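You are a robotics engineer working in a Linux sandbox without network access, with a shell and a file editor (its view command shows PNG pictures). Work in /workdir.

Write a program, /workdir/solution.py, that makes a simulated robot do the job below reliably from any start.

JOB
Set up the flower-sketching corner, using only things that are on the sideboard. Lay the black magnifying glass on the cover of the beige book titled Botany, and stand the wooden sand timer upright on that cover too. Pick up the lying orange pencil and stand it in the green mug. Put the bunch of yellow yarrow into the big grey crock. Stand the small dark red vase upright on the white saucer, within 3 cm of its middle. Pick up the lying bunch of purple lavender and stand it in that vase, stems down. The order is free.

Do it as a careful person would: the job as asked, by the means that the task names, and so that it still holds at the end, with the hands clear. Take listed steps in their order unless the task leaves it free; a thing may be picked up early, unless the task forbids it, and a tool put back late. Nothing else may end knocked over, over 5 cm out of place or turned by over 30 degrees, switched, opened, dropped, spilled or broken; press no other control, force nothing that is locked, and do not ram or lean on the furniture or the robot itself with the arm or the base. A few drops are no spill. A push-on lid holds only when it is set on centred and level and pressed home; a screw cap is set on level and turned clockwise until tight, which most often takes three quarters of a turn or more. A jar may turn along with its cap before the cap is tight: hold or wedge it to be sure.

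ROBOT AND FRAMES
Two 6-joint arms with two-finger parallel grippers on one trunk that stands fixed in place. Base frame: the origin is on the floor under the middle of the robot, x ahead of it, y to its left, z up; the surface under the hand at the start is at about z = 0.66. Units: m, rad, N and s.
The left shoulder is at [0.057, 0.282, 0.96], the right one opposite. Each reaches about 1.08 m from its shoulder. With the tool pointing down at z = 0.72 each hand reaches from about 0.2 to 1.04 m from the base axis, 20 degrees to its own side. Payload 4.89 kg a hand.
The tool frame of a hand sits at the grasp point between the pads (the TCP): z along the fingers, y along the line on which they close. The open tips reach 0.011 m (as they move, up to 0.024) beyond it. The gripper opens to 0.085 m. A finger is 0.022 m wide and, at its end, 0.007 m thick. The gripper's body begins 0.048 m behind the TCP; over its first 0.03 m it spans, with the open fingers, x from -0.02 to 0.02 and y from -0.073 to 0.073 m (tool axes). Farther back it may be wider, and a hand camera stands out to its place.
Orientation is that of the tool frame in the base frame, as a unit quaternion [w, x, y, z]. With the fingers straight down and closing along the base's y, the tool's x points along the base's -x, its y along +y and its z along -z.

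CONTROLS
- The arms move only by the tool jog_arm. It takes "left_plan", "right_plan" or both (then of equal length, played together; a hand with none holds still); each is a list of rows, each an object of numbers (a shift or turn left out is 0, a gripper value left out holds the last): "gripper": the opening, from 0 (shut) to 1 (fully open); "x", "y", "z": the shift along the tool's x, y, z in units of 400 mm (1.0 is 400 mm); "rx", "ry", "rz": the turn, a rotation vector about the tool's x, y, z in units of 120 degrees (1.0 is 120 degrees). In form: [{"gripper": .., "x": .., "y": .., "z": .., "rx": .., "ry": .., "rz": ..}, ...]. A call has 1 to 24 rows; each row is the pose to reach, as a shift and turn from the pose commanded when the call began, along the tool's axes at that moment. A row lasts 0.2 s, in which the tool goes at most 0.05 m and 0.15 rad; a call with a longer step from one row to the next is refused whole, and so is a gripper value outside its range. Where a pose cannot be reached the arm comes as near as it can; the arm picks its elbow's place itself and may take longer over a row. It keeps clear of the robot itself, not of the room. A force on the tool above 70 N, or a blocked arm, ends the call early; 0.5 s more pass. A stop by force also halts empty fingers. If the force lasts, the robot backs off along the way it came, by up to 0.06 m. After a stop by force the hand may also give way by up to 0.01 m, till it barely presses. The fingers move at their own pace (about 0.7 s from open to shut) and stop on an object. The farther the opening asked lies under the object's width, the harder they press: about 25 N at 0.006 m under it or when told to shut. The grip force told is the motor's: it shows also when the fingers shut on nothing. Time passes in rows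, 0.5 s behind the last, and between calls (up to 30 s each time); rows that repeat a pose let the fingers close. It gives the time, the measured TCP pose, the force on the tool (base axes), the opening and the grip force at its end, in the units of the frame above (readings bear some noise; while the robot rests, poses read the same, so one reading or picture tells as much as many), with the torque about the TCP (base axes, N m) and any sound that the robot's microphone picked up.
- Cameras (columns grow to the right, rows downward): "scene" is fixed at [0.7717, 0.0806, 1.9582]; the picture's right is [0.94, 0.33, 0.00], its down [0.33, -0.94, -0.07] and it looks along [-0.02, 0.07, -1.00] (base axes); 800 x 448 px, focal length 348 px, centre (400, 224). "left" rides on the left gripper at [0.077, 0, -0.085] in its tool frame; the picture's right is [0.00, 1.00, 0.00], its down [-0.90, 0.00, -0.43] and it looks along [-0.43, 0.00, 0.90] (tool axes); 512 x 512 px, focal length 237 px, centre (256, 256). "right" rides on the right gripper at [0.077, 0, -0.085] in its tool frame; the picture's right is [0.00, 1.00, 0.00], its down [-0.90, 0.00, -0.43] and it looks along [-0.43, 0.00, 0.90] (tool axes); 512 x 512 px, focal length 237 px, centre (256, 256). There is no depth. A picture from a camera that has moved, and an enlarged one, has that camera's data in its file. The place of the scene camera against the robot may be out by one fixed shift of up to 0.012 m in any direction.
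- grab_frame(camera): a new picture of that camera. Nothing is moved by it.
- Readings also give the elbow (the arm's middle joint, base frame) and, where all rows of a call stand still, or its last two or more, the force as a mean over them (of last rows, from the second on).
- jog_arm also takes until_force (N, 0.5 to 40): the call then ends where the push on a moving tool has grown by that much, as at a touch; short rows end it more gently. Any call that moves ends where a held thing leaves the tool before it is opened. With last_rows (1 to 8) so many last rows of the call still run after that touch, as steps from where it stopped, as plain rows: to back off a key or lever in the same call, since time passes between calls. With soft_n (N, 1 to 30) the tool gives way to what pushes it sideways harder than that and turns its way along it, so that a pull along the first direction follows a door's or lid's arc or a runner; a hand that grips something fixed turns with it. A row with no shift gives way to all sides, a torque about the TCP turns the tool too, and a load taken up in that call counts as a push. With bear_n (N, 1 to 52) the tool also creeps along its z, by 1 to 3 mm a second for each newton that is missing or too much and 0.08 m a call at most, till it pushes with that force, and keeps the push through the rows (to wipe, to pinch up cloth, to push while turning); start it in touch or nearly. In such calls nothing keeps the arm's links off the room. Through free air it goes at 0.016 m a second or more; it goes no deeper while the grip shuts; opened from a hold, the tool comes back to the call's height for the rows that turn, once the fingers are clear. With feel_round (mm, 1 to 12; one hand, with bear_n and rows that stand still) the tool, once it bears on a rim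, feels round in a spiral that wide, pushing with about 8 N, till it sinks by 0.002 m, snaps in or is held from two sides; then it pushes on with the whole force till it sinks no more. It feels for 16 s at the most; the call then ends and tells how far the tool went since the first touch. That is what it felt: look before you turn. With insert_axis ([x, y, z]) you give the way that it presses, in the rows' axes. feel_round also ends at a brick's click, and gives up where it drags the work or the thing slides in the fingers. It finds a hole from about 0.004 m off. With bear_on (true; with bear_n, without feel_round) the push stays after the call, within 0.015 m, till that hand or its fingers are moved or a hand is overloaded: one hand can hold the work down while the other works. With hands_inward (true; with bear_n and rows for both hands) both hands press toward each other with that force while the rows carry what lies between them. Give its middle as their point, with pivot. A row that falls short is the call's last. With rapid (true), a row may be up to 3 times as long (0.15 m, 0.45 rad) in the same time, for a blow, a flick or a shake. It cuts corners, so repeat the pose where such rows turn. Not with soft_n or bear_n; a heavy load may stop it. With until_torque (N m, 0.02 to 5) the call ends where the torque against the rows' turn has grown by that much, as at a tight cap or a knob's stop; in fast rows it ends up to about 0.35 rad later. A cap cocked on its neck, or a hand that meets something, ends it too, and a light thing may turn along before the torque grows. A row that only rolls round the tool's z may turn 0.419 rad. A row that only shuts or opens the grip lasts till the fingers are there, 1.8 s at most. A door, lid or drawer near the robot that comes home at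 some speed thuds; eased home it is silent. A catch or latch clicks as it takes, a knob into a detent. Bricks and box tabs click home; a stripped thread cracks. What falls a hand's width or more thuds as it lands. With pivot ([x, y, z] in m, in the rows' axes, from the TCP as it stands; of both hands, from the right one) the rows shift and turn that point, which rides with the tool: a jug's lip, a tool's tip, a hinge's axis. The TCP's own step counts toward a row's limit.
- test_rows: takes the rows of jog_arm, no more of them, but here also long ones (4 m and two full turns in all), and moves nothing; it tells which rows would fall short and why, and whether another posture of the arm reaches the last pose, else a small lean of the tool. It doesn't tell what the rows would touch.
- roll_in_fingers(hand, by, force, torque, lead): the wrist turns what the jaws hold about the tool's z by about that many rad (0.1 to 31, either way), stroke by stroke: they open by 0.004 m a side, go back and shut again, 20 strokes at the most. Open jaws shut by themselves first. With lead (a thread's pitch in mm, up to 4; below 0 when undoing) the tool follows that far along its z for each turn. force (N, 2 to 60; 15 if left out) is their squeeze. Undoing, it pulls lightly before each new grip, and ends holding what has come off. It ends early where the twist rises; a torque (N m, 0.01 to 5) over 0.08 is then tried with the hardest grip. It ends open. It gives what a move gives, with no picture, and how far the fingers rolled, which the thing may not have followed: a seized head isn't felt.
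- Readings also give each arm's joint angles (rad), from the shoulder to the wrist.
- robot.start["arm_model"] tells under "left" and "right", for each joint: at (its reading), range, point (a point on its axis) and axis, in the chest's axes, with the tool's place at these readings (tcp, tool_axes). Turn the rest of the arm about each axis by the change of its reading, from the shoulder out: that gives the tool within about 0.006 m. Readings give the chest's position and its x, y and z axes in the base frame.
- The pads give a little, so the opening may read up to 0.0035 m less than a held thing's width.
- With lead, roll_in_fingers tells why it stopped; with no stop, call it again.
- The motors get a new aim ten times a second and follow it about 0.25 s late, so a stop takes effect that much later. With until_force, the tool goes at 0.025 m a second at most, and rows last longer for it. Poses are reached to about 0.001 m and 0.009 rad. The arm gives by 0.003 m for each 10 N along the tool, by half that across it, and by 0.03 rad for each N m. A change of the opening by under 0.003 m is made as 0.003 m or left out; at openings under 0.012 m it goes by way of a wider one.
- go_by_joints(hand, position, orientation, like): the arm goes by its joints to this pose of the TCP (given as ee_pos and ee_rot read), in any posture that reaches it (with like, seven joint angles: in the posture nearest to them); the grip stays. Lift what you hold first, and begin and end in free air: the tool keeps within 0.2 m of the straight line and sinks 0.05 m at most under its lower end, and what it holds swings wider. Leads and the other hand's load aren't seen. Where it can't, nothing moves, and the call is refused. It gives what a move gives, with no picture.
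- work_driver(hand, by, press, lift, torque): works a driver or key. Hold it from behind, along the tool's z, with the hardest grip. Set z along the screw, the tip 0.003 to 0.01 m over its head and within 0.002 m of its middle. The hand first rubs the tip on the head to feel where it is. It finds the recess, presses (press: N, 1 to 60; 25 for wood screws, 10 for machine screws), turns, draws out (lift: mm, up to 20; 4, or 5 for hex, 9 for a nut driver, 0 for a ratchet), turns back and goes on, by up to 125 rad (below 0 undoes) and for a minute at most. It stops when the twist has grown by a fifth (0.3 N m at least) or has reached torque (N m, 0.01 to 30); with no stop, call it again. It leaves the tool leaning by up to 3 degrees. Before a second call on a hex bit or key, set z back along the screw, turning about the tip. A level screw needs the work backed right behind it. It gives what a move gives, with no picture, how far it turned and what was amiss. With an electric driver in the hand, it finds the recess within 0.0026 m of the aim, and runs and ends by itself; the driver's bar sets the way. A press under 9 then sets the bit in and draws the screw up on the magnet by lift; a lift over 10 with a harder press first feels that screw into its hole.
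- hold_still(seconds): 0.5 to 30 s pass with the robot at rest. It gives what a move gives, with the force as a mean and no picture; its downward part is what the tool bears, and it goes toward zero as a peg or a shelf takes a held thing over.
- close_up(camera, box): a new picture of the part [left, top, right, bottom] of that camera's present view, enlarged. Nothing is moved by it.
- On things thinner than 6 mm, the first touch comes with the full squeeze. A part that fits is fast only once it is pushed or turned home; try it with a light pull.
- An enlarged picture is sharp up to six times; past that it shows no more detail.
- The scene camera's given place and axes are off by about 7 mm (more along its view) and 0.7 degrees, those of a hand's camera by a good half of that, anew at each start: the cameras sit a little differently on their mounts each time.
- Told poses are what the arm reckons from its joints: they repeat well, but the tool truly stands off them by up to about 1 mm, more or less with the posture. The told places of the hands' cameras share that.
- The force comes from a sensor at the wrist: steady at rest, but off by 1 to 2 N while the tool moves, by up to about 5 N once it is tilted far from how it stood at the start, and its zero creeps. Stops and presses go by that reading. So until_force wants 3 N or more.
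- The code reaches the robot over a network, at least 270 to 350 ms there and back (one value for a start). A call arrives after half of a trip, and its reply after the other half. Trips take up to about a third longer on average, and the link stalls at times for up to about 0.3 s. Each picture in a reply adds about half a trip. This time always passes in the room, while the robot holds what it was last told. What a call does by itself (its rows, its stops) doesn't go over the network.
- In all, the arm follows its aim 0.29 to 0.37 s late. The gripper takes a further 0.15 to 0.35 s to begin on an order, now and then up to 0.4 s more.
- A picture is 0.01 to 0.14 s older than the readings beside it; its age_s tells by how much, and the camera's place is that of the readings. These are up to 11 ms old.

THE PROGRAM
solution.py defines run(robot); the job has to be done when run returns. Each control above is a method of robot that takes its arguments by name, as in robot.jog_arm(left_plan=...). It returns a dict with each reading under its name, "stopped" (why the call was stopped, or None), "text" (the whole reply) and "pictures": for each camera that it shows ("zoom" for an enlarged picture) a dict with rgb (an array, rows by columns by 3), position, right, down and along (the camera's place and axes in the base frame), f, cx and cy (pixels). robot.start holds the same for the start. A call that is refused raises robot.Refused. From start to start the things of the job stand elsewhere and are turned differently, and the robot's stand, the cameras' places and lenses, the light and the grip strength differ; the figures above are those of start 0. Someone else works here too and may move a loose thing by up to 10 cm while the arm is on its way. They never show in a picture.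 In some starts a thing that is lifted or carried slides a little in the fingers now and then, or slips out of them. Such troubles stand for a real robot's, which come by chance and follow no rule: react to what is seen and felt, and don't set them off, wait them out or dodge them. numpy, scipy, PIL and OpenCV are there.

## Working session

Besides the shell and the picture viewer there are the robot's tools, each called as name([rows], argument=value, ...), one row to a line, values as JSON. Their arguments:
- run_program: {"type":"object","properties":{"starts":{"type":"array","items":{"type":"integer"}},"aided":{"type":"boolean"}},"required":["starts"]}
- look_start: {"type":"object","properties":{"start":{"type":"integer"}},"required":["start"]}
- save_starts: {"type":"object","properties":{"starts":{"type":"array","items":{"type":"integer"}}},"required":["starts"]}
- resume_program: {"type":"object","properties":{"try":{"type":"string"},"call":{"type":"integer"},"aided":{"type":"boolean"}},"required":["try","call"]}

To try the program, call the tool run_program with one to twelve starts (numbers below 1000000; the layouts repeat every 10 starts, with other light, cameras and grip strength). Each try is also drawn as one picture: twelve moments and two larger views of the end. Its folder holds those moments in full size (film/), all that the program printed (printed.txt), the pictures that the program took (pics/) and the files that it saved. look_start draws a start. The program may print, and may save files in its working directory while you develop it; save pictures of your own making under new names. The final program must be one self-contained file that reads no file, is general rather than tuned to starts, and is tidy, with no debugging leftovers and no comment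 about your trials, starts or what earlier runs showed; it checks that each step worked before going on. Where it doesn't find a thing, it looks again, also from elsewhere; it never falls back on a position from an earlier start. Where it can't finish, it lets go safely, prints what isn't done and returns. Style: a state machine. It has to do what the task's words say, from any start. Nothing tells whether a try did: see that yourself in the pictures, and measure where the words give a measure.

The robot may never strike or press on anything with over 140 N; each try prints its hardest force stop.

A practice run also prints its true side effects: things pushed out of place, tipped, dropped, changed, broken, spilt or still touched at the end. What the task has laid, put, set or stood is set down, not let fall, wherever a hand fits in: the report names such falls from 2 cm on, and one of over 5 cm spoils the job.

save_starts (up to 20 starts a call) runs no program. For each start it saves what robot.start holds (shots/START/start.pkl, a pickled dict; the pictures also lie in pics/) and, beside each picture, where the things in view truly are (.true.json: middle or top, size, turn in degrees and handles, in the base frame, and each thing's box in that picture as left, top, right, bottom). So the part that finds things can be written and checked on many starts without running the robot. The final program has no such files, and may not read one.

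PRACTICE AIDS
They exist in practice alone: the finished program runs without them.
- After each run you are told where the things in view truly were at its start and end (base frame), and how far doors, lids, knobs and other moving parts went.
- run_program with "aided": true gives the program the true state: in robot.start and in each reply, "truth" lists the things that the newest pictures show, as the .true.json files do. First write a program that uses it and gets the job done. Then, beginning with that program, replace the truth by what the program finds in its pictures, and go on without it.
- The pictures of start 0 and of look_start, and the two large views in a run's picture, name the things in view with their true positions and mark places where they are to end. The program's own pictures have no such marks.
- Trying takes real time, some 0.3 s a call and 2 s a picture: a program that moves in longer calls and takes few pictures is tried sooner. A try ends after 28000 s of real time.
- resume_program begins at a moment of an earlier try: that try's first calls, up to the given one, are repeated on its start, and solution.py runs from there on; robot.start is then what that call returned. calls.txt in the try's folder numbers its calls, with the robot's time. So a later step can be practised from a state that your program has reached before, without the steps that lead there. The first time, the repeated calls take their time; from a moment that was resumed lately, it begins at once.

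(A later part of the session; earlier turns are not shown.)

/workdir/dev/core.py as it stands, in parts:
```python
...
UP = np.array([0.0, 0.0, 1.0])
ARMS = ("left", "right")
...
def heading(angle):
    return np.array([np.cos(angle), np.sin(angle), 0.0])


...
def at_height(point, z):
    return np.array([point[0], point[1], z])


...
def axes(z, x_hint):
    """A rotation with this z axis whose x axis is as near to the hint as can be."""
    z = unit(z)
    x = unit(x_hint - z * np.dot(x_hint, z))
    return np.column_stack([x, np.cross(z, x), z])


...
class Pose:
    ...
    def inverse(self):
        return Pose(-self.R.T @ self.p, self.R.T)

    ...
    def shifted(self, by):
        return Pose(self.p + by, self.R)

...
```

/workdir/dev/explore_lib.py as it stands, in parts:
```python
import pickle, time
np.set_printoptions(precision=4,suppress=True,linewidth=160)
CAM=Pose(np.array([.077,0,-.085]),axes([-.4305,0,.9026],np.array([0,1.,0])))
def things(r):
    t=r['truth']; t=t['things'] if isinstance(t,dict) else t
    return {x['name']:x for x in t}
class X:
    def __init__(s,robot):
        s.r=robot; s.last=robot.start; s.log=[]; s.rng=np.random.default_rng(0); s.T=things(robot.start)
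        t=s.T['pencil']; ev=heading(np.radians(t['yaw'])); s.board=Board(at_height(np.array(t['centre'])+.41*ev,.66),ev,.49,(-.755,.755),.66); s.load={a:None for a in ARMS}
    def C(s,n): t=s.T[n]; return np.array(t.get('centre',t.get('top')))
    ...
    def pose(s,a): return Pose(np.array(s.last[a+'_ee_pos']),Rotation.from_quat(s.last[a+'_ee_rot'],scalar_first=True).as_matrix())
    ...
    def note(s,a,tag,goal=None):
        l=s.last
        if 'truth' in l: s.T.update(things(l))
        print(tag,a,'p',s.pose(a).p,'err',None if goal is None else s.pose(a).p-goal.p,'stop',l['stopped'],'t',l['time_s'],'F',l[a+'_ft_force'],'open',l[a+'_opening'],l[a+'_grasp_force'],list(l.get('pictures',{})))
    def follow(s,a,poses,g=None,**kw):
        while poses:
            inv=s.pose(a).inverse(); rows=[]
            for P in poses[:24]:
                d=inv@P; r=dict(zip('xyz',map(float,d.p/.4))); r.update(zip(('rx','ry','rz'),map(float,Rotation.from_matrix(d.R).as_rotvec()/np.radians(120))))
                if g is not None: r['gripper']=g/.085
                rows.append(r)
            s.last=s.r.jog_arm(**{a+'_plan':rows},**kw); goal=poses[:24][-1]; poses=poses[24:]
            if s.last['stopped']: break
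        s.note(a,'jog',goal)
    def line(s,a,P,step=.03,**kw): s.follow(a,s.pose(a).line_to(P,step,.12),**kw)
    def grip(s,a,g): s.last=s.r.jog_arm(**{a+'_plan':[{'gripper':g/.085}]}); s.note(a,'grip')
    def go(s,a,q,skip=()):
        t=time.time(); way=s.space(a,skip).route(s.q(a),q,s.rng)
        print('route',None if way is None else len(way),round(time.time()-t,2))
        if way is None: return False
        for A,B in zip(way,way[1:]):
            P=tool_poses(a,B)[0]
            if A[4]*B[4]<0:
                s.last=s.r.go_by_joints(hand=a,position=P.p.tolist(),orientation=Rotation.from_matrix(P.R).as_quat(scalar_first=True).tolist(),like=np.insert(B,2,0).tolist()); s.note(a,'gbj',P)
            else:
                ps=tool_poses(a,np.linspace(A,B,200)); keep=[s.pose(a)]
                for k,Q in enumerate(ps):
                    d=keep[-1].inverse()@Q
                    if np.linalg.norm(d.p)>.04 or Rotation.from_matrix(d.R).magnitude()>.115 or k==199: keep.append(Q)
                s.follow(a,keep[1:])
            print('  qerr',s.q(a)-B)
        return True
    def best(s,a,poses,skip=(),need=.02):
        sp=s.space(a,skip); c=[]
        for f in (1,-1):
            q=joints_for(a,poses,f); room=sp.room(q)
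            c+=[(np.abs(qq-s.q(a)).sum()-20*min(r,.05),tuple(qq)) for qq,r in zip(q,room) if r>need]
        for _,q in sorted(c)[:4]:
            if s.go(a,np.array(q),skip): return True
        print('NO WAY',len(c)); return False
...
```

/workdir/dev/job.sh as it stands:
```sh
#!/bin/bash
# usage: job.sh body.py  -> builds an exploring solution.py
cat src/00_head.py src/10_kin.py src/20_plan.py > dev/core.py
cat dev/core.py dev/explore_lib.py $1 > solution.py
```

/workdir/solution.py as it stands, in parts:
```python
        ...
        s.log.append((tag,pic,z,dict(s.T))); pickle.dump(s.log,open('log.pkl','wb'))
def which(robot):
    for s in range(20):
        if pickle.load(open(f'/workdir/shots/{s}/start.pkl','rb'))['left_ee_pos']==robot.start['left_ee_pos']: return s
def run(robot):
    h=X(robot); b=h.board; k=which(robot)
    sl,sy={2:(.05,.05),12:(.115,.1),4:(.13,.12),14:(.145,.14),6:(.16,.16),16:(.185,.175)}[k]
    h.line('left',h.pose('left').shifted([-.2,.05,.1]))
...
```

run_program(starts=[2,12,4,14,6,16], aided=true)

```text
start 2: the program ran to its end; ended at 45 s after 18 calls; force stops 0; side effects: cut yarrow broken; cut lavender broken; picture: runs/004_start2/film.png
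truly, at the start (base frame, m): magnifying glass middle [0.609, -0.114, 0.664], turned 29.0 degrees; botany book middle [0.809, -0.272, 0.696], turned -36.0 degrees; sand timer middle [0.742, 0.152, 0.7], turned -59.0 degrees; pencil middle [0.312, 0.127, 0.664], turned 45.0 degrees; mug top [0.604, 0.356, 0.667], turned 152.0 degrees; yarrow bunch middle [0.471, 0.176, 0.678], turned -49.0 degrees; stoneware crock middle [0.989, -0.078, 0.779], turned 47.0 degrees; glazed vase middle [0.7, 0.021, 0.715], turned 92.0 degrees; saucer middle [0.545, -0.01, 0.669], turned -45.0 degrees; lavender bunch middle [0.582, 0.224, 0.671], turned -45.0 degrees; red vase top [0.7, 0.021, 0.665], turned 92.0 degrees
truly, at the end (base frame, m): magnifying glass middle [0.609, -0.114, 0.664], turned 29.0 degrees; botany book middle [0.809, -0.272, 0.696], turned -36.0 degrees; sand timer middle [0.742, 0.152, 0.7], turned -59.0 degrees; pencil middle [0.312, 0.127, 0.664], turned 45.0 degrees; mug top [0.604, 0.356, 0.667], turned 152.0 degrees; yarrow bunch middle [0.47, 0.176, 0.678], turned -49.0 degrees; stoneware crock middle [0.989, -0.078, 0.779], turned 47.0 degrees; glazed vase middle [0.7, 0.021, 0.715], turned 92.0 degrees; saucer middle [0.545, -0.01, 0.669], turned -45.0 degrees; lavender bunch middle [0.581, 0.222, 0.671], turned -46.0 degrees; red vase top [0.7, 0.021, 0.665], turned 92.0 degrees; mug middle [0.588, 0.365, 0.707], turned 152.0 degrees; mint bunch middle [0.3, 0.376, 0.67], turned 127.0 degrees
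truly, parts that move: middle sideboard door turns from 0 (shut) to 100 (open) degrees: 0 at the start, 0 to 0 on the way, 0 at the end
unch 0.05 0.0055 27.8 {'name': 'lavender bunch', 'centre': [0.582, 0.223, 0.672], 'size': [0.207, 0.053, 0.027], 'yaw': -46.0, 'tilt': 9, 'foot_top_z': [0.653, 0.691]} [] chest axes: [[1.0, 0.0, 0.0], [0.0, 1.0, 0.0], [0.0, 0.0, 1.0]]
jog right p [0.5441 0.2614 0.7373] err [-0.0001 -0.0004  0.0003] stop None t 24.1 F [0.0, -0.2, -0.7] open 0.0047 26.9 []
## {'name': 'lavender bunch', 'centre': [0.582, 0.222, 0.723], 'size': [0.207, 0.053, 0.027], 'yaw': -46.0, 'tilt': 10, 'foot_top_z': [0.705, 0.742]}
jog right p [0.544  0.2615 0.6873] err [-0.0002 -0.0003  0.0003] stop None t 25.6 F [0.5, -0.7, 0.2] open 0.0047 27.4 []
grip right p [0.5439 0.2615 0.6872] err None stop None t 27.6 F [0.7, -0.4, -0.2] open 0.06 0.0 []
jog right p [0.544  0.2627 0.767 ] err [-0.0002  0.0009  0.    ] stop None t 29.2 F [0.1, 0.0, -0.8] open 0.06 0.1 []
grip right p [0.544  0.2627 0.7669] err None stop None t 31.0 F [0.2, 0.1, -0.8] open 0.0853 0.0 []
route 2 0.01
jog right p [0.4352 0.2171 0.747 ] err [ 0.0003 -0.0004 -0.    ] stop None t 32.6 F [0.5, 0.0, 0.2] open 0.0853 0.1 []
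  qerr [ 0.     -0.0015  0.0036  0.005   0.0022 -0.0052]
jog right p [0.4349 0.218  0.6869] err [-0.      0.0005 -0.0001] stop None t 35.0 F [0.5, -0.2, 0.0] open 0.0853 0.0 []
grip right p [0.435  0.2178 0.6866] err None stop None t 37.5 F [0.6, 0.0, -0.2] open 0.0105 29.9 []
## yarrow bunch 0.05 0.0105 29.9 {'name': 'yarrow bunch', 'centre': [0.47, 0.176, 0.678], 'size': [0.21, 0.118, 0.038], 'yaw': -48.0, 'tilt': 1, 'foot_top_z': [0.656, 0.699]} [] chest axes: [[1.0, 0.0, 0.0], [0.0, 1.0, 0.0], [0.0, 0.0, 1.0]]
jog right p [0.4347 0.2176 0.7369] err [-0.0002  0.0001 -0.0001] stop None t 39.0 F [0.6, 0.2, -1.0] open 0.0088 30.0 []
## {'name': 'yarrow bunch', 'centre': [0.47, 0.176, 0.728], 'size': [0.21, 0.118, 0.038], 'yaw': -48.0, 'tilt': 1, 'foot_top_z': [0.706, 0.75]}
jog right p [0.435  0.2179 0.6873] err [0.0001 0.0004 0.0003] stop None t 40.4 F [1.1, 0.1, -1.1] open 0.008 30.2 []
grip right p [0.4349 0.2179 0.6873] err None stop None t 42.9 F [0.9, 0.1, -0.3] open 0.0853 0.0 []
jog right p [0.4344 0.2164 0.7666] err [-0.0005 -0.0011 -0.0004] stop None t 44.5 F [0.4, 0.5, -0.2] open 0.0853 0.0 []
------------------------------------------------------------------------------------------------------------------------------------------------------------------------------------------------------------------------------------------------------------------------------------------------------------

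start 12: the program ran to its end; ended at 37 s after 17 calls; force stops 0; side effects: cut yarrow broken; cut lavender broken; picture: runs/004_start12/film.png
truly, at the start (base frame, m): magnifying glass middle [0.609, -0.114, 0.664], turned 29.0 degrees; botany book middle [0.809, -0.272, 0.696], turned -36.0 degrees; sand timer middle [0.742, 0.152, 0.7], turned -59.0 degrees; pencil middle [0.312, 0.127, 0.664], turned 45.0 degrees; mug top [0.604, 0.357, 0.667], turned 152.0 degrees; yarrow bunch middle [0.47, 0.176, 0.678], turned -49.0 degrees; stoneware crock middle [0.989, -0.078, 0.779], turned 47.0 degrees; glazed vase middle [0.7, 0.021, 0.715], turned 92.0 degrees; saucer middle [0.545, -0.01, 0.669], turned -45.0 degrees; lavender bunch middle [0.582, 0.224, 0.671], turned -45.0 degrees
truly, at the end (base frame, m): magnifying glass middle [0.609, -0.114, 0.664], turned 29.0 degrees; botany book middle [0.809, -0.272, 0.696], turned -36.0 degrees; sand timer middle [0.742, 0.152, 0.7], turned -59.0 degrees; pencil middle [0.312, 0.127, 0.664], turned 45.0 degrees; mug top [0.604, 0.357, 0.667], turned 152.0 degrees; yarrow bunch middle [0.467, 0.166, 0.678], turned -36.0 degrees; stoneware crock middle [0.989, -0.078, 0.779], turned 47.0 degrees; glazed vase middle [0.7, 0.021, 0.715], turned 92.0 degrees; saucer middle [0.545, -0.01, 0.669], turned -45.0 degrees; lavender bunch middle [0.568, 0.21, 0.671], turned -44.0 degrees; mug middle [0.588, 0.365, 0.707], turned 152.0 degrees; mint bunch middle [0.3, 0.376, 0.67], turned 127.0 degrees
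truly, parts that move: middle sideboard door turns from 0 (shut) to 100 (open) degrees: 0 at the start, 0 to 0 on the way, 0 at the end
 'lavender bunch', 'centre': [0.584, 0.225, 0.671], 'size': [0.207, 0.053, 0.027], 'yaw': -44.0, 'tilt': 2, 'foot_top_z': [0.655, 0.688]} [] chest axes: [[1.0, 0.0, 0.0001], [0.0, 1.0, 0.0001], [-0.0001, -0.0001, 1.0]]
jog right p [0.5906 0.2159 0.7346] err [ 0.0005  0.     -0.0024] stop None t 14.4 F [0.0, 0.2, -0.7] open 0.0073 43.5 []
## {'name': 'lavender bunch', 'centre': [0.584, 0.225, 0.717], 'size': [0.207, 0.053, 0.027], 'yaw': -45.0, 'tilt': 2, 'foot_top_z': [0.699, 0.734]}
jog right p [0.5898 0.2158 0.6895] err [-0.0003 -0.0001  0.0025] stop None t 15.9 F [-1.0, -1.2, 4.5] open 0.0073 42.6 []
grip right p [0.5898 0.2159 0.6893] err None stop None t 18.1 F [-0.8, 0.2, -0.2] open 0.0599 0.1 []
jog right p [0.5897 0.2159 0.7648] err [-0.0004  0.     -0.0022] stop None t 19.7 F [-0.5, 0.3, -0.3] open 0.0599 0.1 []
grip right p [0.5898 0.2159 0.7649] err None stop None t 21.5 F [-0.1, 0.5, -0.8] open 0.0851 0.0 []
route 2 0.01
jog right p [0.4667 0.1801 0.7477] err [-0.      0.0003  0.0007] stop None t 23.3 F [0.3, 0.1, -0.4] open 0.0851 0.1 []
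  qerr [ 0.0021  0.0001 -0.0035 -0.0034  0.0032  0.0019]
jog right p [0.4665 0.1802 0.686 ] err [-0.0002  0.0004 -0.001 ] stop None t 25.8 F [-0.8, 0.3, -0.1] open 0.0851 0.0 []
grip right p [0.4663 0.1798 0.6872] err None stop None t 28.4 F [-0.4, -0.2, 1.8] open 0.0384 38.7 []
## yarrow bunch 0.1 0.0384 38.7 {'name': 'yarrow bunch', 'centre': [0.466, 0.166, 0.678], 'size': [0.21, 0.118, 0.038], 'yaw': -39.0, 'tilt': 2, 'foot_top_z': [0.655, 0.701]} [] chest axes: [[1.0, 0.0, 0.0], [0.0, 1.0, 0.0], [0.0, 0.0, 1.0]]
jog right p [0.4672 0.1794 0.7361] err [ 0.0005 -0.0004 -0.0009] stop None t 30.9 F [0.1, 0.5, -0.8] open 0.0311 33.1 []
## {'name': 'yarrow bunch', 'centre': [0.468, 0.165, 0.726], 'size': [0.21, 0.118, 0.038], 'yaw': -37.0, 'tilt': 2, 'foot_top_z': [0.703, 0.749]}
jog right p [0.4665 0.1807 0.688 ] err [-0.0002  0.0009  0.001 ] stop None t 33.0 F [-0.2, -0.4, 2.6] open 0.028 37.9 []
grip right p [0.4668 0.1802 0.6865] err None stop None t 35.2 F [-0.1, 0.3, -0.1] open 0.0851 0.0 []
jog right p [0.4665 0.1802 0.7676] err [-0.0002  0.0004  0.0006] stop None t 36.8 F [-0.3, 0.1, -0.3] open 0.0851 0.1 []
------------------------------------------------------------------------------------------------------------------------------------------------------------------------------------------------------------------------------------------------------------------------------------------------------------

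start 4: the program ran to its end; ended at 34 s after 17 calls; force stops 0; side effects: cut yarrow broken; cut lavender broken; picture: runs/004_start4/film.png
truly, at the start (base frame, m): magnifying glass middle [0.525, -0.178, 0.664], turned 170.0 degrees; botany book middle [0.738, -0.272, 0.696], turned -36.0 degrees; sand timer middle [0.791, 0.07, 0.7], turned 2.0 degrees; pencil middle [0.241, 0.127, 0.664], turned 45.0 degrees; mug top [0.476, 0.414, 0.667], turned -138.0 degrees; yarrow bunch middle [0.4, 0.176, 0.678], turned -49.0 degrees; stoneware crock middle [0.867, -0.077, 0.779], turned -45.0 degrees; glazed vase middle [0.636, 0.108, 0.715], turned 106.0 degrees; saucer middle [0.541, 0.005, 0.669], turned -64.0 degrees; lavender bunch middle [0.518, 0.228, 0.671], turned -52.0 degrees
truly, at the end (base frame, m): magnifying glass middle [0.525, -0.178, 0.664], turned 170.0 degrees; botany book middle [0.738, -0.272, 0.696], turned -36.0 degrees; sand timer middle [0.791, 0.07, 0.7], turned 2.0 degrees; pencil middle [0.241, 0.127, 0.664], turned 45.0 degrees; mug top [0.476, 0.414, 0.667], turned -138.0 degrees; yarrow bunch middle [0.4, 0.173, 0.678], turned -37.0 degrees; stoneware crock middle [0.867, -0.077, 0.779], turned -45.0 degrees; glazed vase middle [0.636, 0.108, 0.715], turned 106.0 degrees; saucer middle [0.541, 0.005, 0.669], turned -64.0 degrees; lavender bunch middle [0.496, 0.209, 0.671], turned -50.0 degrees; mug middle [0.463, 0.402, 0.707], turned -138.0 degrees; mint bunch middle [0.229, 0.376, 0.67], turned 127.0 degrees
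': 'lavender bunch', 'centre': [0.519, 0.228, 0.671], 'size': [0.207, 0.053, 0.027], 'yaw': -51.0, 'tilt': 2, 'foot_top_z': [0.655, 0.688]} [] chest axes: [[1.0, 0.0, 0.0001], [0.0, 1.0, 0.0001], [-0.0001, -0.0001, 1.0]]
jog right p [0.5337 0.2069 0.7337] err [-0.0006 -0.0002 -0.0033] stop None t 12.9 F [0.0, 0.2, -0.3] open 0.0092 34.5 []
## {'name': 'lavender bunch', 'centre': [0.519, 0.228, 0.715], 'size': [0.207, 0.053, 0.027], 'yaw': -51.0, 'tilt': 2, 'foot_top_z': [0.699, 0.731]}
jog right p [0.5349 0.2073 0.6906] err [0.0006 0.0002 0.0036] stop None t 14.2 F [-1.3, -1.8, 8.2] open 0.0085 34.7 []
grip right p [0.5354 0.2072 0.6905] err None stop None t 16.5 F [0.2, 0.4, -0.2] open 0.0605 0.0 []
jog right p [0.5342 0.2069 0.7635] err [-0.0001 -0.0002 -0.0035] stop None t 18.0 F [0.5, 0.2, -0.5] open 0.0605 0.1 []
grip right p [0.5343 0.2072 0.7636] err None stop None t 19.5 F [0.6, 0.0, -0.3] open 0.0851 0.1 []
route 2 0.01
jog right p [0.4099 0.1645 0.7467] err [ 0.0001 -0.0002 -0.0003] stop None t 21.2 F [0.2, 0.2, 0.5] open 0.0851 0.1 []
  qerr [ 0.0004 -0.0009  0.0039  0.0089  0.0022  0.0002]
jog right p [0.4104 0.1646 0.687 ] err [ 0.0006 -0.0001  0.    ] stop None t 23.3 F [0.0, 0.2, 0.5] open 0.0851 0.1 []
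grip right p [0.4095 0.1645 0.6906] err None stop None t 26.0 F [-1.2, -1.1, 7.5] open 0.0436 26.3 []
## yarrow bunch 0.12 0.0436 26.3 {'name': 'yarrow bunch', 'centre': [0.398, 0.171, 0.678], 'size': [0.21, 0.118, 0.038], 'yaw': -40.0, 'tilt': 1, 'foot_top_z': [0.656, 0.699]} [] chest axes: [[1.0, 0.0, 0.0001], [0.0, 1.0, 0.0001], [-0.0001, -0.0001, 1.0]]
jog right p [0.4099 0.1648 0.7339] err [ 0.0001  0.0001 -0.0031] stop None t 28.1 F [-0.1, 0.4, -0.3] open 0.04 28.4 []
## {'name': 'yarrow bunch', 'centre': [0.399, 0.173, 0.721], 'size': [0.21, 0.118, 0.038], 'yaw': -38.0, 'tilt': 1, 'foot_top_z': [0.7, 0.741]}
jog right p [0.4105 0.165  0.6911] err [0.0007 0.0003 0.0041] stop None t 29.4 F [-1.2, -1.4, 11.4] open 0.0389 31.0 []
grip right p [0.4105 0.1649 0.6913] err None stop None t 31.9 F [0.2, 0.1, 0.5] open 0.0851 0.0 []
jog right p [0.4095 0.1638 0.7624] err [-0.0003 -0.0009 -0.0046] stop None t 33.4 F [0.0, 0.3, 0.0] open 0.0851 0.0 []
------------------------------------------------------------------------------------------------------------------------------------------------------------------------------------------------------------------------------------------------------------------------------------------------------------

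start 14: the program ran to its end; ended at 35 s after 17 calls; force stops 0; side effects: cut yarrow broken; cut lavender broken; picture: runs/004_start14/film.png
truly, at the start (base frame, m): magnifying glass middle [0.525, -0.178, 0.664], turned 170.0 degrees; botany book middle [0.738, -0.272, 0.696], turned -36.0 degrees; sand timer middle [0.791, 0.07, 0.7], turned 2.0 degrees; pencil middle [0.241, 0.127, 0.664], turned 45.0 degrees; mug top [0.476, 0.414, 0.667], turned -138.0 degrees; yarrow bunch middle [0.4, 0.176, 0.678], turned -49.0 degrees; stoneware crock middle [0.867, -0.077, 0.779], turned -45.0 degrees; glazed vase middle [0.636, 0.108, 0.715], turned 106.0 degrees; saucer middle [0.541, 0.005, 0.669], turned -64.0 degrees; lavender bunch middle [0.518, 0.228, 0.671], turned -52.0 degrees
truly, at the end (base frame, m): magnifying glass middle [0.525, -0.178, 0.664], turned 170.0 degrees; botany book middle [0.738, -0.272, 0.696], turned -36.0 degrees; sand timer middle [0.791, 0.07, 0.7], turned 2.0 degrees; pencil middle [0.241, 0.127, 0.664], turned 45.0 degrees; mug top [0.476, 0.414, 0.667], turned -138.0 degrees; yarrow bunch middle [0.4, 0.178, 0.678], turned -50.0 degrees; stoneware crock middle [0.867, -0.077, 0.779], turned -45.0 degrees; glazed vase middle [0.636, 0.108, 0.715], turned 106.0 degrees; saucer middle [0.541, 0.005, 0.669], turned -64.0 degrees; lavender bunch middle [0.521, 0.229, 0.671], turned -51.0 degrees; mug middle [0.463, 0.402, 0.707], turned -138.0 degrees; mint bunch middle [0.229, 0.376, 0.67], turned 127.0 degrees; middle sideboard door middle [0.197, 0.074, 0.399], turned to 0.0 degrees (shut 0.0, open 100.0)
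truly, parts that move: middle sideboard door turns from 0 (shut) to 100 (open) degrees: 0 at the start, 0 to 0 on the way, 0 at the end
30.7 {'name': 'lavender bunch', 'centre': [0.522, 0.229, 0.671], 'size': [0.207, 0.053, 0.027], 'yaw': -53.0, 'tilt': 4, 'foot_top_z': [0.653, 0.689]} [] chest axes: [[1.0, 0.0, 0.0002], [0.0, 1.0, 0.0001], [-0.0002, -0.0001, 1.0]]
jog right p [0.5439 0.1952 0.7323] err [ 0.0004 -0.0001 -0.0047] stop None t 14.0 F [0.1, 0.0, -0.4] open 0.0133 30.1 []
## {'name': 'lavender bunch', 'centre': [0.522, 0.229, 0.712], 'size': [0.207, 0.053, 0.027], 'yaw': -53.0, 'tilt': 3, 'foot_top_z': [0.695, 0.73]}
jog right p [0.5438 0.1956 0.6908] err [0.0003 0.0003 0.0038] stop None t 15.3 F [0.0, -1.2, 8.0] open 0.013 30.7 []
grip right p [0.5438 0.1956 0.6908] err None stop None t 18.1 F [0.3, 0.1, 0.5] open 0.0598 0.1 []
jog right p [0.5439 0.1948 0.7635] err [ 0.0004 -0.0005 -0.0035] stop None t 19.7 F [0.2, -0.1, 0.0] open 0.0601 0.0 []
grip right p [0.5441 0.1947 0.7636] err None stop None t 21.2 F [0.1, 0.1, 0.2] open 0.0853 0.0 []
route 2 0.01
jog right p [0.4224 0.1503 0.7468] err [-0.0006  0.0007 -0.0002] stop None t 23.0 F [0.7, -0.2, -0.1] open 0.0853 0.1 []
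  qerr [ 0.0013  0.0001 -0.0007  0.0003 -0.0038  0.0101]
jog right p [0.4232 0.1494 0.6874] err [ 0.0002 -0.0002  0.0004] stop None t 25.2 F [-0.2, 0.3, 0.3] open 0.0853 0.1 []
grip right p [0.4237 0.1496 0.6892] err None stop None t 27.6 F [1.2, -2.0, 4.4] open 0.0583 23.7 []
## yarrow bunch 0.14 0.0583 23.7 {'name': 'yarrow bunch', 'centre': [0.399, 0.177, 0.678], 'size': [0.21, 0.118, 0.038], 'yaw': -49.0, 'tilt': 1, 'foot_top_z': [0.656, 0.699]} [] chest axes: [[1.0, 0.0, 0.0], [0.0, 1.0, 0.0], [0.0, 0.0, 1.0]]
jog right p [0.4221 0.1492 0.7348] err [-0.0009 -0.0004 -0.0022] stop None t 29.7 F [0.0, -0.7, -0.9] open 0.0551 25.3 []
## {'name': 'yarrow bunch', 'centre': [0.398, 0.177, 0.723], 'size': [0.21, 0.118, 0.038], 'yaw': -50.0, 'tilt': 1, 'foot_top_z': [0.702, 0.743]}
jog right p [0.4233 0.1498 0.6899] err [0.0003 0.0002 0.0029] stop None t 31.0 F [-0.9, -0.4, 7.8] open 0.0547 25.0 []
grip right p [0.4233 0.1498 0.69  ] err None stop None t 33.2 F [-0.3, 0.4, 0.3] open 0.0853 0.0 []
jog right p [0.4227 0.1495 0.7639] err [-0.0003 -0.0001 -0.0031] stop None t 34.8 F [0.2, -0.3, -0.5] open 0.0853 0.0 []
------------------------------------------------------------------------------------------------------------------------------------------------------------------------------------------------------------------------------------------------------------------------------------------------------------

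start 6: the program ran to its end; ended at 44 s after 18 calls; force stops 0; side effects: cut yarrow broken; cut lavender broken; picture: runs/004_start6/film.png
truly, at the start (base frame, m): magnifying glass middle [0.467, -0.169, 0.664], turned 126.0 degrees; botany book middle [0.738, -0.272, 0.696], turned -36.0 degrees; sand timer middle [0.68, 0.204, 0.7], turned 46.0 degrees; pencil middle [0.241, 0.127, 0.664], turned 45.0 degrees; mug top [0.36, 0.435, 0.667], turned 14.0 degrees; yarrow bunch middle [0.4, 0.176, 0.678], turned -49.0 degrees; stoneware crock middle [0.867, -0.077, 0.779], turned -45.0 degrees; glazed vase middle [0.733, 0.033, 0.715], turned -32.0 degrees; saucer middle [0.525, -0.052, 0.669], turned -142.0 degrees; lavender bunch middle [0.535, 0.198, 0.671], turned 139.0 degrees
truly, at the end (base frame, m): magnifying glass middle [0.467, -0.169, 0.664], turned 126.0 degrees; botany book middle [0.738, -0.272, 0.696], turned -36.0 degrees; sand timer middle [0.68, 0.204, 0.7], turned 46.0 degrees; pencil middle [0.241, 0.127, 0.664], turned 45.0 degrees; mug top [0.36, 0.435, 0.667], turned 14.0 degrees; yarrow bunch middle [0.409, 0.178, 0.678], turned -56.0 degrees; stoneware crock middle [0.867, -0.077, 0.779], turned -45.0 degrees; glazed vase middle [0.733, 0.033, 0.715], turned -32.0 degrees; saucer middle [0.525, -0.052, 0.669], turned -142.0 degrees; lavender bunch middle [0.538, 0.199, 0.671], turned 139.0 degrees; mug middle [0.377, 0.439, 0.707], turned 14.0 degrees; mint bunch middle [0.229, 0.376, 0.67], turned 127.0 degrees
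truly, parts that move: middle sideboard door turns from 0 (shut) to 100 (open) degrees: 0 at the start, 0 to 0 on the way, 0 at the end
r bunch', 'centre': [0.536, 0.199, 0.671], 'size': [0.207, 0.053, 0.027], 'yaw': 139.0, 'tilt': 2, 'foot_top_z': [0.655, 0.688]} [] chest axes: [[1.0, 0.0, 0.0002], [0.0, 1.0, 0.0001], [-0.0002, -0.0001, 1.0]]
jog right p [0.4917 0.2343 0.732 ] err [-0.0007 -0.0008 -0.005 ] stop None t 15.8 F [-0.2, -0.1, -0.2] open 0.0196 36.6 []
## {'name': 'lavender bunch', 'centre': [0.535, 0.198, 0.711], 'size': [0.207, 0.053, 0.027], 'yaw': 139.0, 'tilt': 2, 'foot_top_z': [0.694, 0.728]}
jog right p [0.4936 0.2349 0.6918] err [ 0.0012 -0.0002  0.0048] stop None t 17.1 F [-1.0, -1.5, 9.7] open 0.0188 36.7 []
grip right p [0.4936 0.235  0.6921] err None stop None t 19.9 F [-0.7, -0.1, 0.3] open 0.0604 0.1 []
jog right p [0.4917 0.235  0.7619] err [-0.0007 -0.0001 -0.0051] stop None t 21.5 F [-0.1, 0.0, -0.2] open 0.0604 0.2 []
grip right p [0.4918 0.235  0.7617] err None stop None t 23.1 F [0.1, 0.0, -0.1] open 0.0851 0.1 []
route 2 0.01
jog right p [0.4355 0.1348 0.7465] err [-0.0006  0.0003 -0.0005] stop None t 30.9 F [-0.1, 0.0, 0.2] open 0.0851 0.1 []
  qerr [ 0.0015  0.0011 -0.0003  0.0008  0.0002 -0.0037]
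jog right p [0.4362 0.1345 0.6874] err [0.0001 0.     0.0004] stop None t 33.1 F [-0.3, 0.5, 0.2] open 0.0851 0.1 []
grip right p [0.4365 0.1347 0.6917] err None stop None t 35.8 F [-1.8, -1.7, 10.3] open 0.0633 29.5 []
## yarrow bunch 0.16 0.0633 29.5 {'name': 'yarrow bunch', 'centre': [0.406, 0.177, 0.678], 'size': [0.21, 0.118, 0.038], 'yaw': -54.0, 'tilt': 1, 'foot_top_z': [0.656, 0.7]} [] chest axes: [[1.0, 0.0, 0.0001], [0.0, 1.0, 0.0001], [-0.0001, -0.0001, 1.0]]
jog right p [0.4354 0.1333 0.7324] err [-0.0007 -0.0012 -0.0046] stop None t 37.2 F [0.1, -0.1, -0.6] open 0.0568 30.1 []
## {'name': 'yarrow bunch', 'centre': [0.407, 0.176, 0.718], 'size': [0.21, 0.118, 0.038], 'yaw': -56.0, 'tilt': 2, 'foot_top_z': [0.696, 0.74]}
jog right p [0.437  0.1352 0.6925] err [0.0009 0.0007 0.0055] stop None t 39.2 F [-1.0, -2.2, 13.0] open 0.0536 32.8 []
grip right p [0.4371 0.1353 0.6929] err None stop None t 41.9 F [-0.5, 0.2, 0.0] open 0.0851 0.0 []
jog right p [0.4353 0.1341 0.7614] err [-0.0008 -0.0004 -0.0056] stop None t 43.4 F [-0.3, 0.0, -0.2] open 0.0851 0.3 []
------------------------------------------------------------------------------------------------------------------------------------------------------------------------------------------------------------------------------------------------------------------------------------------------------------

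start 16: the program ran to its end; ended at 43 s after 18 calls; force stops 0; side effects: cut lavender broken; picture: runs/004_start16/film.png
truly, at the start (base frame, m): magnifying glass middle [0.467, -0.169, 0.664], turned 126.0 degrees; botany book middle [0.738, -0.272, 0.696], turned -36.0 degrees; sand timer middle [0.68, 0.204, 0.7], turned 46.0 degrees; pencil middle [0.241, 0.127, 0.664], turned 45.0 degrees; mug top [0.36, 0.435, 0.667], turned 14.0 degrees; yarrow bunch middle [0.4, 0.176, 0.678], turned -49.0 degrees; stoneware crock middle [0.867, -0.077, 0.779], turned -45.0 degrees; glazed vase middle [0.733, 0.033, 0.715], turned -32.0 degrees; saucer middle [0.525, -0.052, 0.669], turned -142.0 degrees; lavender bunch middle [0.535, 0.198, 0.671], turned 139.0 degrees
truly, at the end (base frame, m): magnifying glass middle [0.467, -0.169, 0.664], turned 126.0 degrees; botany book middle [0.738, -0.272, 0.696], turned -36.0 degrees; sand timer middle [0.68, 0.204, 0.7], turned 46.0 degrees; pencil middle [0.241, 0.127, 0.664], turned 45.0 degrees; mug top [0.36, 0.435, 0.667], turned 14.0 degrees; yarrow bunch middle [0.406, 0.182, 0.676], turned -48.0 degrees; stoneware crock middle [0.867, -0.077, 0.779], turned -45.0 degrees; glazed vase middle [0.733, 0.033, 0.715], turned -32.0 degrees; saucer middle [0.525, -0.052, 0.669], turned -142.0 degrees; lavender bunch middle [0.535, 0.194, 0.671], turned 137.0 degrees; mug middle [0.377, 0.439, 0.707], turned 14.0 degrees; mint bunch middle [0.229, 0.376, 0.67], turned 127.0 degrees
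truly, parts that move: middle sideboard door turns from 0 (shut) to 100 (open) degrees: 0 at the start, 0 to 0 on the way, 0 at the end
': 3, 'foot_top_z': [0.654, 0.692]} [] chest axes: [[1.0, 0.0, 0.0002], [0.0, 1.0, 0.0001], [-0.0002, -0.0001, 1.0]]
jog right p [0.4736 0.2506 0.7323] err [ 0.0001 -0.0009 -0.0047] stop None t 15.6 F [0.1, -0.2, -0.8] open 0.0247 34.8 []
## {'name': 'lavender bunch', 'centre': [0.533, 0.192, 0.712], 'size': [0.207, 0.053, 0.027], 'yaw': 136.0, 'tilt': 3, 'foot_top_z': [0.693, 0.731]}
jog right p [0.4742 0.2518 0.692 ] err [0.0007 0.0003 0.005 ] stop None t 17.0 F [-0.6, -1.4, 10.7] open 0.024 34.9 []
grip right p [0.4742 0.2519 0.6921] err None stop None t 19.2 F [-0.2, 0.1, 0.5] open 0.06 0.0 []
jog right p [0.4729 0.2511 0.7614] err [-0.0006 -0.0004 -0.0056] stop None t 20.8 F [-0.5, 0.1, -0.1] open 0.06 0.0 []
grip right p [0.4728 0.251  0.7617] err None stop None t 22.4 F [0.0, -0.4, -0.1] open 0.0852 0.0 []
route 2 0.01
jog right p [0.4465 0.1228 0.7472] err [ 0.0006 -0.0004  0.0002] stop None t 30.3 F [0.3, 0.2, -0.4] open 0.0852 0.1 []
  qerr [-0.0006  0.0001  0.0012  0.0033  0.0022  0.0002]
jog right p [0.4472 0.1246 0.6966] err [0.0013 0.0014 0.0096] stop None t 32.8 F [-1.5, -2.1, 21.3] open 0.0869 3.7 []
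grip right p [0.449  0.1264 0.7005] err None stop None t 34.8 F [2.1, 0.0, 30.1] open 0.0667 28.7 []
## yarrow bunch 0.175 0.0667 28.7 {'name': 'yarrow bunch', 'centre': [0.396, 0.174, 0.678], 'size': [0.21, 0.118, 0.038], 'yaw': -50.0, 'tilt': 21, 'foot_top_z': [0.632, 0.724]} [] chest axes: [[1.0, 0.0, 0.0004], [0.0, 1.0, 0.0001], [-0.0004, -0.0001, 1.0]]
jog right p [0.4431 0.1208 0.7231] err [-0.0028 -0.0024 -0.0139] stop stopped in row 2 (right hand): the held thing left the tool; the commanded pose is now the measured one t 36.3 F [-0.7, 0.5, -0.1] open 0.0 20.9 []
## {'name': 'yarrow bunch', 'centre': [0.393, 0.172, 0.676], 'size': [0.21, 0.118, 0.038], 'yaw': -50.0, 'tilt': 5, 'foot_top_z': [0.649, 0.703]}
jog right p [0.4465 0.1243 0.7039] err [0.0006 0.0011 0.0169] stop None t 37.7 F [-7.5, -6.5, 39.4] open 0.0 27.9 []
grip right p [0.4463 0.1244 0.7043] err None stop None t 41.0 F [-0.2, -0.9, -0.2] open 0.0852 0.1 []
jog right p [0.4458 0.1214 0.7497] err [-0.0001 -0.0018 -0.0173] stop None t 42.6 F [-0.1, -0.1, -0.4] open 0.0852 0.1 []
------------------------------------------------------------------------------------------------------------------------------------------------------------------------------------------------------------------------------------------------------------------------------------------------------------
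```

```bash
cd /workdir; python3 - <<'E'
s=open('dev/explore_lib.py').read()
s=s.replace("import pickle, time\n","import pickle, time\n_LOG=open('log.txt','w')\ndef print(*a): _LOG.write(' '.join(map(str,a))+'\\n'); _LOG.flush()\n")
s=s.replace("s.load={a:None for a in ARMS}","s.load={a:None for a in ARMS}; s.cmd={a:s.pose(a) for a in ARMS}")
s=s.replace("inv=s.pose(a).inverse(); rows=[]","inv=s.cmd[a].inverse(); rows=[]")
s=s.replace("            if s.last['stopped']: break\n","            s.cmd[a]=s.pose(a) if s.last['stopped'] else goal\n            if s.last['stopped']: break\n")
s=s.replace("s.follow(a,s.pose(a).line_to","s.follow(a,s.cmd[a].line_to").replace("keep=[s.pose(a)]","keep=[s.cmd[a]]").replace("s.note(a,'gbj',P)","s.cmd[a]=P; s.note(a,'gbj',P)")
s=s.replace("        if 'truth' in l: s.T.update(things(l))\n","        if 'truth' in l: s.T.update(things(l))\n        odd=[x for x in l['text'].split('\\n') if not x.startswith(('left','right','chest','time_s'))]\n        if odd: print('ODD',odd)\n")
s+='''
def which(robot):
    import glob
    for f in glob.glob('/workdir/shots/*/start.pkl'):
        if pickle.load(open(f,'rb'))['left_ee_pos']==robot.start['left_ee_pos']: return int(f.split('/')[-2])
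'''
open('dev/explore_lib.py','w').write(s)
E
cat > dev/b1.py <<'E'
def run(robot):
    h=X(robot); b=h.board; k=which(robot)
    lim={2:7,12:12,4:17}[k]
    h.line('left',h.pose('left').shifted([-.2,.05,.1]))
    for n,L,s,w0 in (('lavender bunch',.207,.13,.028),('yarrow bunch',.21,.14,.068)):
        a=heading(np.radians(h.T[n]['yaw'])); w=.05 if n[0]=='l' else .085
        P=Pose(at_height(h.C(n)+(s-L/2)*a,.687),axes(-UP,-a))
        h.grip('right',w); h.best('right',[P.shifted(.06*UP)],need=.01)
        h.line('right',P,step=.01)
        for g in np.arange(w0,0,-.001):
            h.grip('right',g+.008); h.grip('right',g); print('##',n,round(g,4),h.last['right_opening'],h.last['right_grasp_force'],h.T[n]['centre'],h.T[n]['yaw'],h.T[n]['tilt'])
            if h.last['right_grasp_force']>lim: break
        for dz in (.05,.06,.05,0.001):
            h.line('right',P.shifted(dz*UP)); print('## lift',dz,h.last['right_opening'],h.last['right_grasp_force'],h.T[n]['centre'],h.T[n]['yaw'],h.T[n]['tilt'])
        h.grip('right',w); h.line('right',P.shifted(.08*UP))
E
dev/job.sh dev/b1.py
```

```text
(no output)
```

run_program(starts=[2,12,4], aided=true)

```text
start 2: the program ran to its end; ended at 97 s after 57 calls; force stops 0; side effects: cut lavender broken; picture: runs/005_start2/film.png
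truly, at the start (base frame, m): magnifying glass middle [0.609, -0.114, 0.664], turned 29.0 degrees; botany book middle [0.809, -0.272, 0.696], turned -36.0 degrees; sand timer middle [0.742, 0.152, 0.7], turned -59.0 degrees; pencil middle [0.312, 0.127, 0.664], turned 45.0 degrees; mug top [0.604, 0.356, 0.667], turned 152.0 degrees; yarrow bunch middle [0.471, 0.176, 0.678], turned -49.0 degrees; stoneware crock middle [0.989, -0.078, 0.779], turned 47.0 degrees; glazed vase middle [0.7, 0.021, 0.715], turned 92.0 degrees; saucer middle [0.545, -0.01, 0.669], turned -45.0 degrees; lavender bunch middle [0.582, 0.224, 0.671], turned -45.0 degrees; red vase top [0.7, 0.021, 0.665], turned 92.0 degrees
truly, at the end (base frame, m): magnifying glass middle [0.609, -0.114, 0.664], turned 29.0 degrees; botany book middle [0.809, -0.272, 0.696], turned -36.0 degrees; sand timer middle [0.742, 0.152, 0.7], turned -59.0 degrees; pencil middle [0.312, 0.127, 0.664], turned 45.0 degrees; mug top [0.604, 0.356, 0.667], turned 152.0 degrees; yarrow bunch middle [0.472, 0.175, 0.678], turned -50.0 degrees; stoneware crock middle [0.989, -0.078, 0.779], turned 47.0 degrees; glazed vase middle [0.7, 0.021, 0.715], turned 92.0 degrees; saucer middle [0.545, -0.01, 0.669], turned -45.0 degrees; lavender bunch middle [0.582, 0.222, 0.671], turned -44.0 degrees; red vase top [0.7, 0.021, 0.665], turned 92.0 degrees; mug middle [0.588, 0.365, 0.707], turned 152.0 degrees; mint bunch middle [0.3, 0.376, 0.67], turned 127.0 degrees
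truly, parts that move: middle sideboard door turns from 0 (shut) to 100 (open) degrees: 0 at the start, 0 to 0 on the way, 0 at the end

start 12: the program ran to its end; ended at 308 s after 185 calls; force stops 0; side effects: cut lavender broken; cut yarrow was dragged, not carried; picture: runs/005_start12/film.png
truly, at the start (base frame, m): magnifying glass middle [0.609, -0.114, 0.664], turned 29.0 degrees; botany book middle [0.809, -0.272, 0.696], turned -36.0 degrees; sand timer middle [0.742, 0.152, 0.7], turned -59.0 degrees; pencil middle [0.312, 0.127, 0.664], turned 45.0 degrees; mug top [0.604, 0.357, 0.667], turned 152.0 degrees; yarrow bunch middle [0.47, 0.176, 0.678], turned -49.0 degrees; stoneware crock middle [0.989, -0.078, 0.779], turned 47.0 degrees; glazed vase middle [0.7, 0.021, 0.715], turned 92.0 degrees; saucer middle [0.545, -0.01, 0.669], turned -45.0 degrees; lavender bunch middle [0.582, 0.224, 0.671], turned -45.0 degrees
truly, at the end (base frame, m): magnifying glass middle [0.609, -0.114, 0.664], turned 29.0 degrees; botany book middle [0.809, -0.272, 0.696], turned -36.0 degrees; sand timer middle [0.742, 0.152, 0.7], turned -59.0 degrees; pencil middle [0.312, 0.128, 0.664], turned 46.0 degrees; mug top [0.604, 0.357, 0.667], turned 152.0 degrees; yarrow bunch middle [0.365, 0.152, 0.678], turned -65.0 degrees; stoneware crock middle [0.989, -0.078, 0.779], turned 47.0 degrees; glazed vase middle [0.7, 0.021, 0.715], turned 92.0 degrees; saucer middle [0.545, -0.01, 0.669], turned -45.0 degrees; lavender bunch middle [0.569, 0.212, 0.671], turned -40.0 degrees; red vase top [0.7, 0.021, 0.665], turned 92.0 degrees; mug middle [0.588, 0.365, 0.707], turned 152.0 degrees; mint bunch middle [0.3, 0.376, 0.67],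 turned 127.0 degrees
truly, parts that move: middle sideboard door turns from 0 (shut) to 100 (open) degrees: 0 at the start, 0 to 0 on the way, 0 at the end

start 4: the program ran to its end; ended at 118 s after 71 calls; force stops 0; side effects: cut lavender broken; picture: runs/005_start4/film.png
truly, at the start (base frame, m): magnifying glass middle [0.525, -0.178, 0.664], turned 170.0 degrees; botany book middle [0.738, -0.272, 0.696], turned -36.0 degrees; sand timer middle [0.791, 0.07, 0.7], turned 2.0 degrees; pencil middle [0.241, 0.127, 0.664], turned 45.0 degrees; mug top [0.476, 0.414, 0.667], turned -138.0 degrees; yarrow bunch middle [0.4, 0.176, 0.678], turned -49.0 degrees; stoneware crock middle [0.867, -0.077, 0.779], turned -45.0 degrees; glazed vase middle [0.636, 0.108, 0.715], turned 106.0 degrees; saucer middle [0.541, 0.005, 0.669], turned -64.0 degrees; lavender bunch middle [0.518, 0.228, 0.671], turned -52.0 degrees
truly, at the end (base frame, m): magnifying glass middle [0.525, -0.178, 0.664], turned 170.0 degrees; botany book middle [0.738, -0.272, 0.696], turned -36.0 degrees; sand timer middle [0.791, 0.07, 0.7], turned 2.0 degrees; pencil middle [0.241, 0.127, 0.664], turned 45.0 degrees; mug top [0.476, 0.414, 0.667], turned -138.0 degrees; yarrow bunch middle [0.403, 0.18, 0.678], turned -55.0 degrees; stoneware crock middle [0.867, -0.077, 0.779], turned -45.0 degrees; glazed vase middle [0.636, 0.108, 0.715], turned 106.0 degrees; saucer middle [0.541, 0.005, 0.669], turned -64.0 degrees; lavender bunch middle [0.516, 0.225, 0.671], turned -46.0 degrees; mug middle [0.463, 0.402, 0.707], turned -138.0 degrees; mint bunch middle [0.229, 0.376, 0.67], turned 127.0 degrees
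```

```bash
cd /workdir; for d in runs/005*; do echo $d; grep -E '##|ODD|NO WAY' $d/log.txt | awk '$6>0.4 || $2=="lift" || $1!="##"' | cut -c4-160; done
```

```text
runs/005_start12
lavender bunch 0.028 0.0269 2.5 [0.583, 0.224, 0.671] -45.0 2
lavender bunch 0.027 0.0263 2.1 [0.583, 0.224, 0.671] -45.0 2
lavender bunch 0.025 0.0252 0.6 [0.581, 0.223, 0.671] -44.0 3
lavender bunch 0.024 0.0227 1.6 [0.582, 0.223, 0.671] -44.0 2
lavender bunch 0.02 0.0204 1.4 [0.582, 0.223, 0.671] -43.0 2
lavender bunch 0.019 0.0199 3.2 [0.582, 0.223, 0.671] -44.0 2
lavender bunch 0.018 0.0196 7.6 [0.582, 0.223, 0.671] -43.0 2
lavender bunch 0.017 0.0193 9.3 [0.582, 0.222, 0.671] -42.0 2
lavender bunch 0.016 0.0188 9.4 [0.581, 0.223, 0.671] -42.0 2
lavender bunch 0.015 0.0179 11.8 [0.581, 0.223, 0.671] -42.0 2
lavender bunch 0.014 0.0171 14.3 [0.58, 0.222, 0.671] -40.0 2
lift 0.05 0.0171 14.2 [0.581, 0.223, 0.718] -40.0 2
lift 0.06 0.0171 13.9 [0.581, 0.223, 0.728] -40.0 2
lift 0.05 0.0171 13.5 [0.581, 0.223, 0.719] -41.0 2
lift 0.001 0.0171 14.1 [0.581, 0.223, 0.671] -41.0 2
yarrow bunch 0.068 0.0711 3.8 [0.398, 0.174, 0.683] -55.0 34
yarrow bunch 0.067 0.0689 1.3 [0.398, 0.175, 0.683] -55.0 35
yarrow bunch 0.066 0.0683 1.7 [0.398, 0.176, 0.683] -56.0 36
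yarrow bunch 0.064 0.0652 1.8 [0.39, 0.17, 0.683] -57.0 35
yarrow bunch 0.001 0.0 35.4 [0.368, 0.155, 0.678] -63.0 1
lift 0.05 0.0 35.3 [0.368, 0.155, 0.678] -63.0 1
lift 0.06 0.0 35.2 [0.368, 0.155, 0.678] -63.0 1
lift 0.05 0.0 35.7 [0.368, 0.155, 0.678] -63.0 1
lift 0.001 0.0 35.4 [0.368, 0.155, 0.678] -63.0 1
runs/005_start2
lavender bunch 0.028 0.0285 1.2 [0.583, 0.224, 0.671] -45.0 2
 ['stopped in row 1 (right hand): the held thing left the tool; the commanded pose is now the measured one']
lavender bunch 0.026 0.0245 1.0 [0.583, 0.224, 0.671] -45.0 2
lavender bunch 0.025 0.0232 0.8 [0.584, 0.225, 0.671] -45.0 2
lavender bunch 0.022 0.0205 0.6 [0.584, 0.224, 0.671] -45.0 2
lavender bunch 0.02 0.0195 4.1 [0.584, 0.224, 0.671] -45.0 2
lavender bunch 0.019 0.0195 1.7 [0.584, 0.224, 0.671] -45.0 2
lavender bunch 0.018 0.018 23.7 [0.584, 0.224, 0.671] -44.0 2
 ['stopped in row 2 (right hand): the held thing left the tool; the commanded pose is now the measured one']
lift 0.05 0.0175 0.0 [0.584, 0.224, 0.671] -44.0 2
lift 0.06 0.0175 0.0 [0.584, 0.224, 0.671] -44.0 2
lift 0.05 0.0175 0.0 [0.584, 0.224, 0.671] -44.0 2
lift 0.001 0.018 0.6 [0.583, 0.222, 0.671] -44.0 2
yarrow bunch 0.065 0.0655 0.9 [0.47, 0.175, 0.678] -49.0 1
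yarrow bunch 0.064 0.0653 1.2 [0.47, 0.175, 0.678] -49.0 1
yarrow bunch 0.063 0.0648 3.2 [0.47, 0.176, 0.679] -49.0 4
yarrow bunch 0.062 0.064 5.1 [0.47, 0.176, 0.679] -49.0 5
yarrow bunch 0.061 0.0635 7.7 [0.47, 0.176, 0.678] -49.0 1
lift 0.05 0.0635 7.0 [0.47, 0.176, 0.727] -49.0 1
lift 0.06 0.0635 6.7 [0.47, 0.176, 0.737] -49.0 1
lift 0.05 0.0633 6.4 [0.47, 0.176, 0.727] -49.0 1
lift 0.001 0.062 3.6 [0.472, 0.175, 0.678] -50.0 2
runs/005_start4
lavender bunch 0.027 0.0275 0.7 [0.519, 0.228, 0.671] -52.0 2
lavender bunch 0.025 0.0256 2.8 [0.519, 0.228, 0.671] -52.0 2
lavender bunch 0.024 0.0223 0.9 [0.52, 0.228, 0.671] -53.0 2
 ['stopped in row 1 (right hand): the held thing left the tool; the commanded pose is now the measured one']
lavender bunch 0.023 0.0232 0.9 [0.52, 0.228, 0.671] -52.0 2
lavender bunch 0.022 0.022 0.6 [0.52, 0.228, 0.671] -52.0 2
lavender bunch 0.02 0.02 0.6 [0.519, 0.227, 0.671] -51.0 2
lavender bunch 0.019 0.0196 1.3 [0.519, 0.227, 0.671] -52.0 2
 ['stopped in row 1 (right hand): the held thing left the tool; the commanded pose is now the measured one']
lavender bunch 0.016 0.0157 25.1 [0.519, 0.227, 0.671] -50.0 2
 ['stopped in row 2 (right hand): the held thing left the tool; the commanded pose is now the measured one']
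lift 0.05 0.016 0.0 [0.514, 0.223, 0.671] -48.0 2
lift 0.06 0.016 0.0 [0.514, 0.223, 0.671] -48.0 2
lift 0.05 0.016 0.0 [0.514, 0.223, 0.671] -48.0 2
lift 0.001 0.0167 2.5 [0.514, 0.223, 0.671] -48.0 4
yarrow bunch 0.065 0.0655 0.9 [0.399, 0.175, 0.678] -49.0 1
yarrow bunch 0.064 0.0648 1.1 [0.399, 0.175, 0.679] -49.0 5
yarrow bunch 0.063 0.0641 3.4 [0.4, 0.175, 0.678] -49.0 3
 ['stopped in row 1 (right hand): the held thing left the tool; the commanded pose is now the measured one']
yarrow bunch 0.061 0.0628 5.0 [0.403, 0.176, 0.678] -53.0 1
yarrow bunch 0.06 0.0628 5.7 [0.403, 0.177, 0.678] -53.0 3
yarrow bunch 0.059 0.0619 8.1 [0.403, 0.177, 0.678] -54.0 1
yarrow bunch 0.058 0.0619 11.7 [0.403, 0.179, 0.678] -55.0 1
yarrow bunch 0.057 0.0619 15.2 [0.403, 0.18, 0.679] -55.0 4
yarrow bunch 0.056 0.0619 19.1 [0.403, 0.18, 0.678] -55.0 2
lift 0.05 0.0616 18.8 [0.403, 0.18, 0.726] -55.0 2
lift 0.06 0.0616 19.7 [0.403, 0.18, 0.737] -55.0 2
lift 0.05 0.0616 18.5 [0.403, 0.18, 0.727] -55.0 2
lift 0.001 0.0616 18.8 [0.403, 0.18, 0.678] -55.0 2
```

```bash
cd /workdir; cat > dev/b1.py <<'E'
def run(robot):
    h=X(robot); b=h.board
    def G(ws,tag=''):
        t=h.last['time_s']; h.last=robot.jog_arm(right_plan=[{'gripper':w/.085} for w in ws]); print('##',tag,np.round(np.array(ws)[[0,-1]]*1000,1),len(ws),'->',round(h.last['right_opening']*1000,1),h.last['right_grasp_force'],'dt',round(h.last['time_s']-t,1),(h.last['stopped'] or '')[:60])
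    def W():
        h.last=robot.hold_still(seconds=1); print('##    wait',round(h.last['right_opening']*1000,1),h.last['right_grasp_force'])
    h.line('left',h.pose('left').shifted([-.2,.05,.1]))
    G([.03]);W()
    for w in (.029,.028,.027,.026,.025,.022,.019,.016,.013,.010,.007,.004): G([w],'air')
    for w in (.019,.018,.017,.016,.015): G([w+.008]); G([w],'air'); W()
    G([.03]); G(list(np.arange(.029,.0195,-.001)),'ramp'); W()
    P=Pose(at_height(h.C('sand timer'),.745),axes(-UP,-b.inward))
    G([.05]); h.best('right',[P.shifted(.06*UP)],need=.01); h.line('right',P)
    for w in (.038,.035,.032,.029,.026): G([w],'timer'); W()
    for w in (.034,.033,.032,.031,.030): G([.04]); G([w],'timer'); W()
    G([.04])
    for w in np.arange(.037,.0295,-.001): G([w],'timer fine')
    G([.04]); G(list(np.arange(.039,.0315,-.001)),'timer ramp'); W()
    G([.05]); h.line('right',P.shifted(.08*UP))
E
dev/job.sh dev/b1.py
```

```text
(no output)
```

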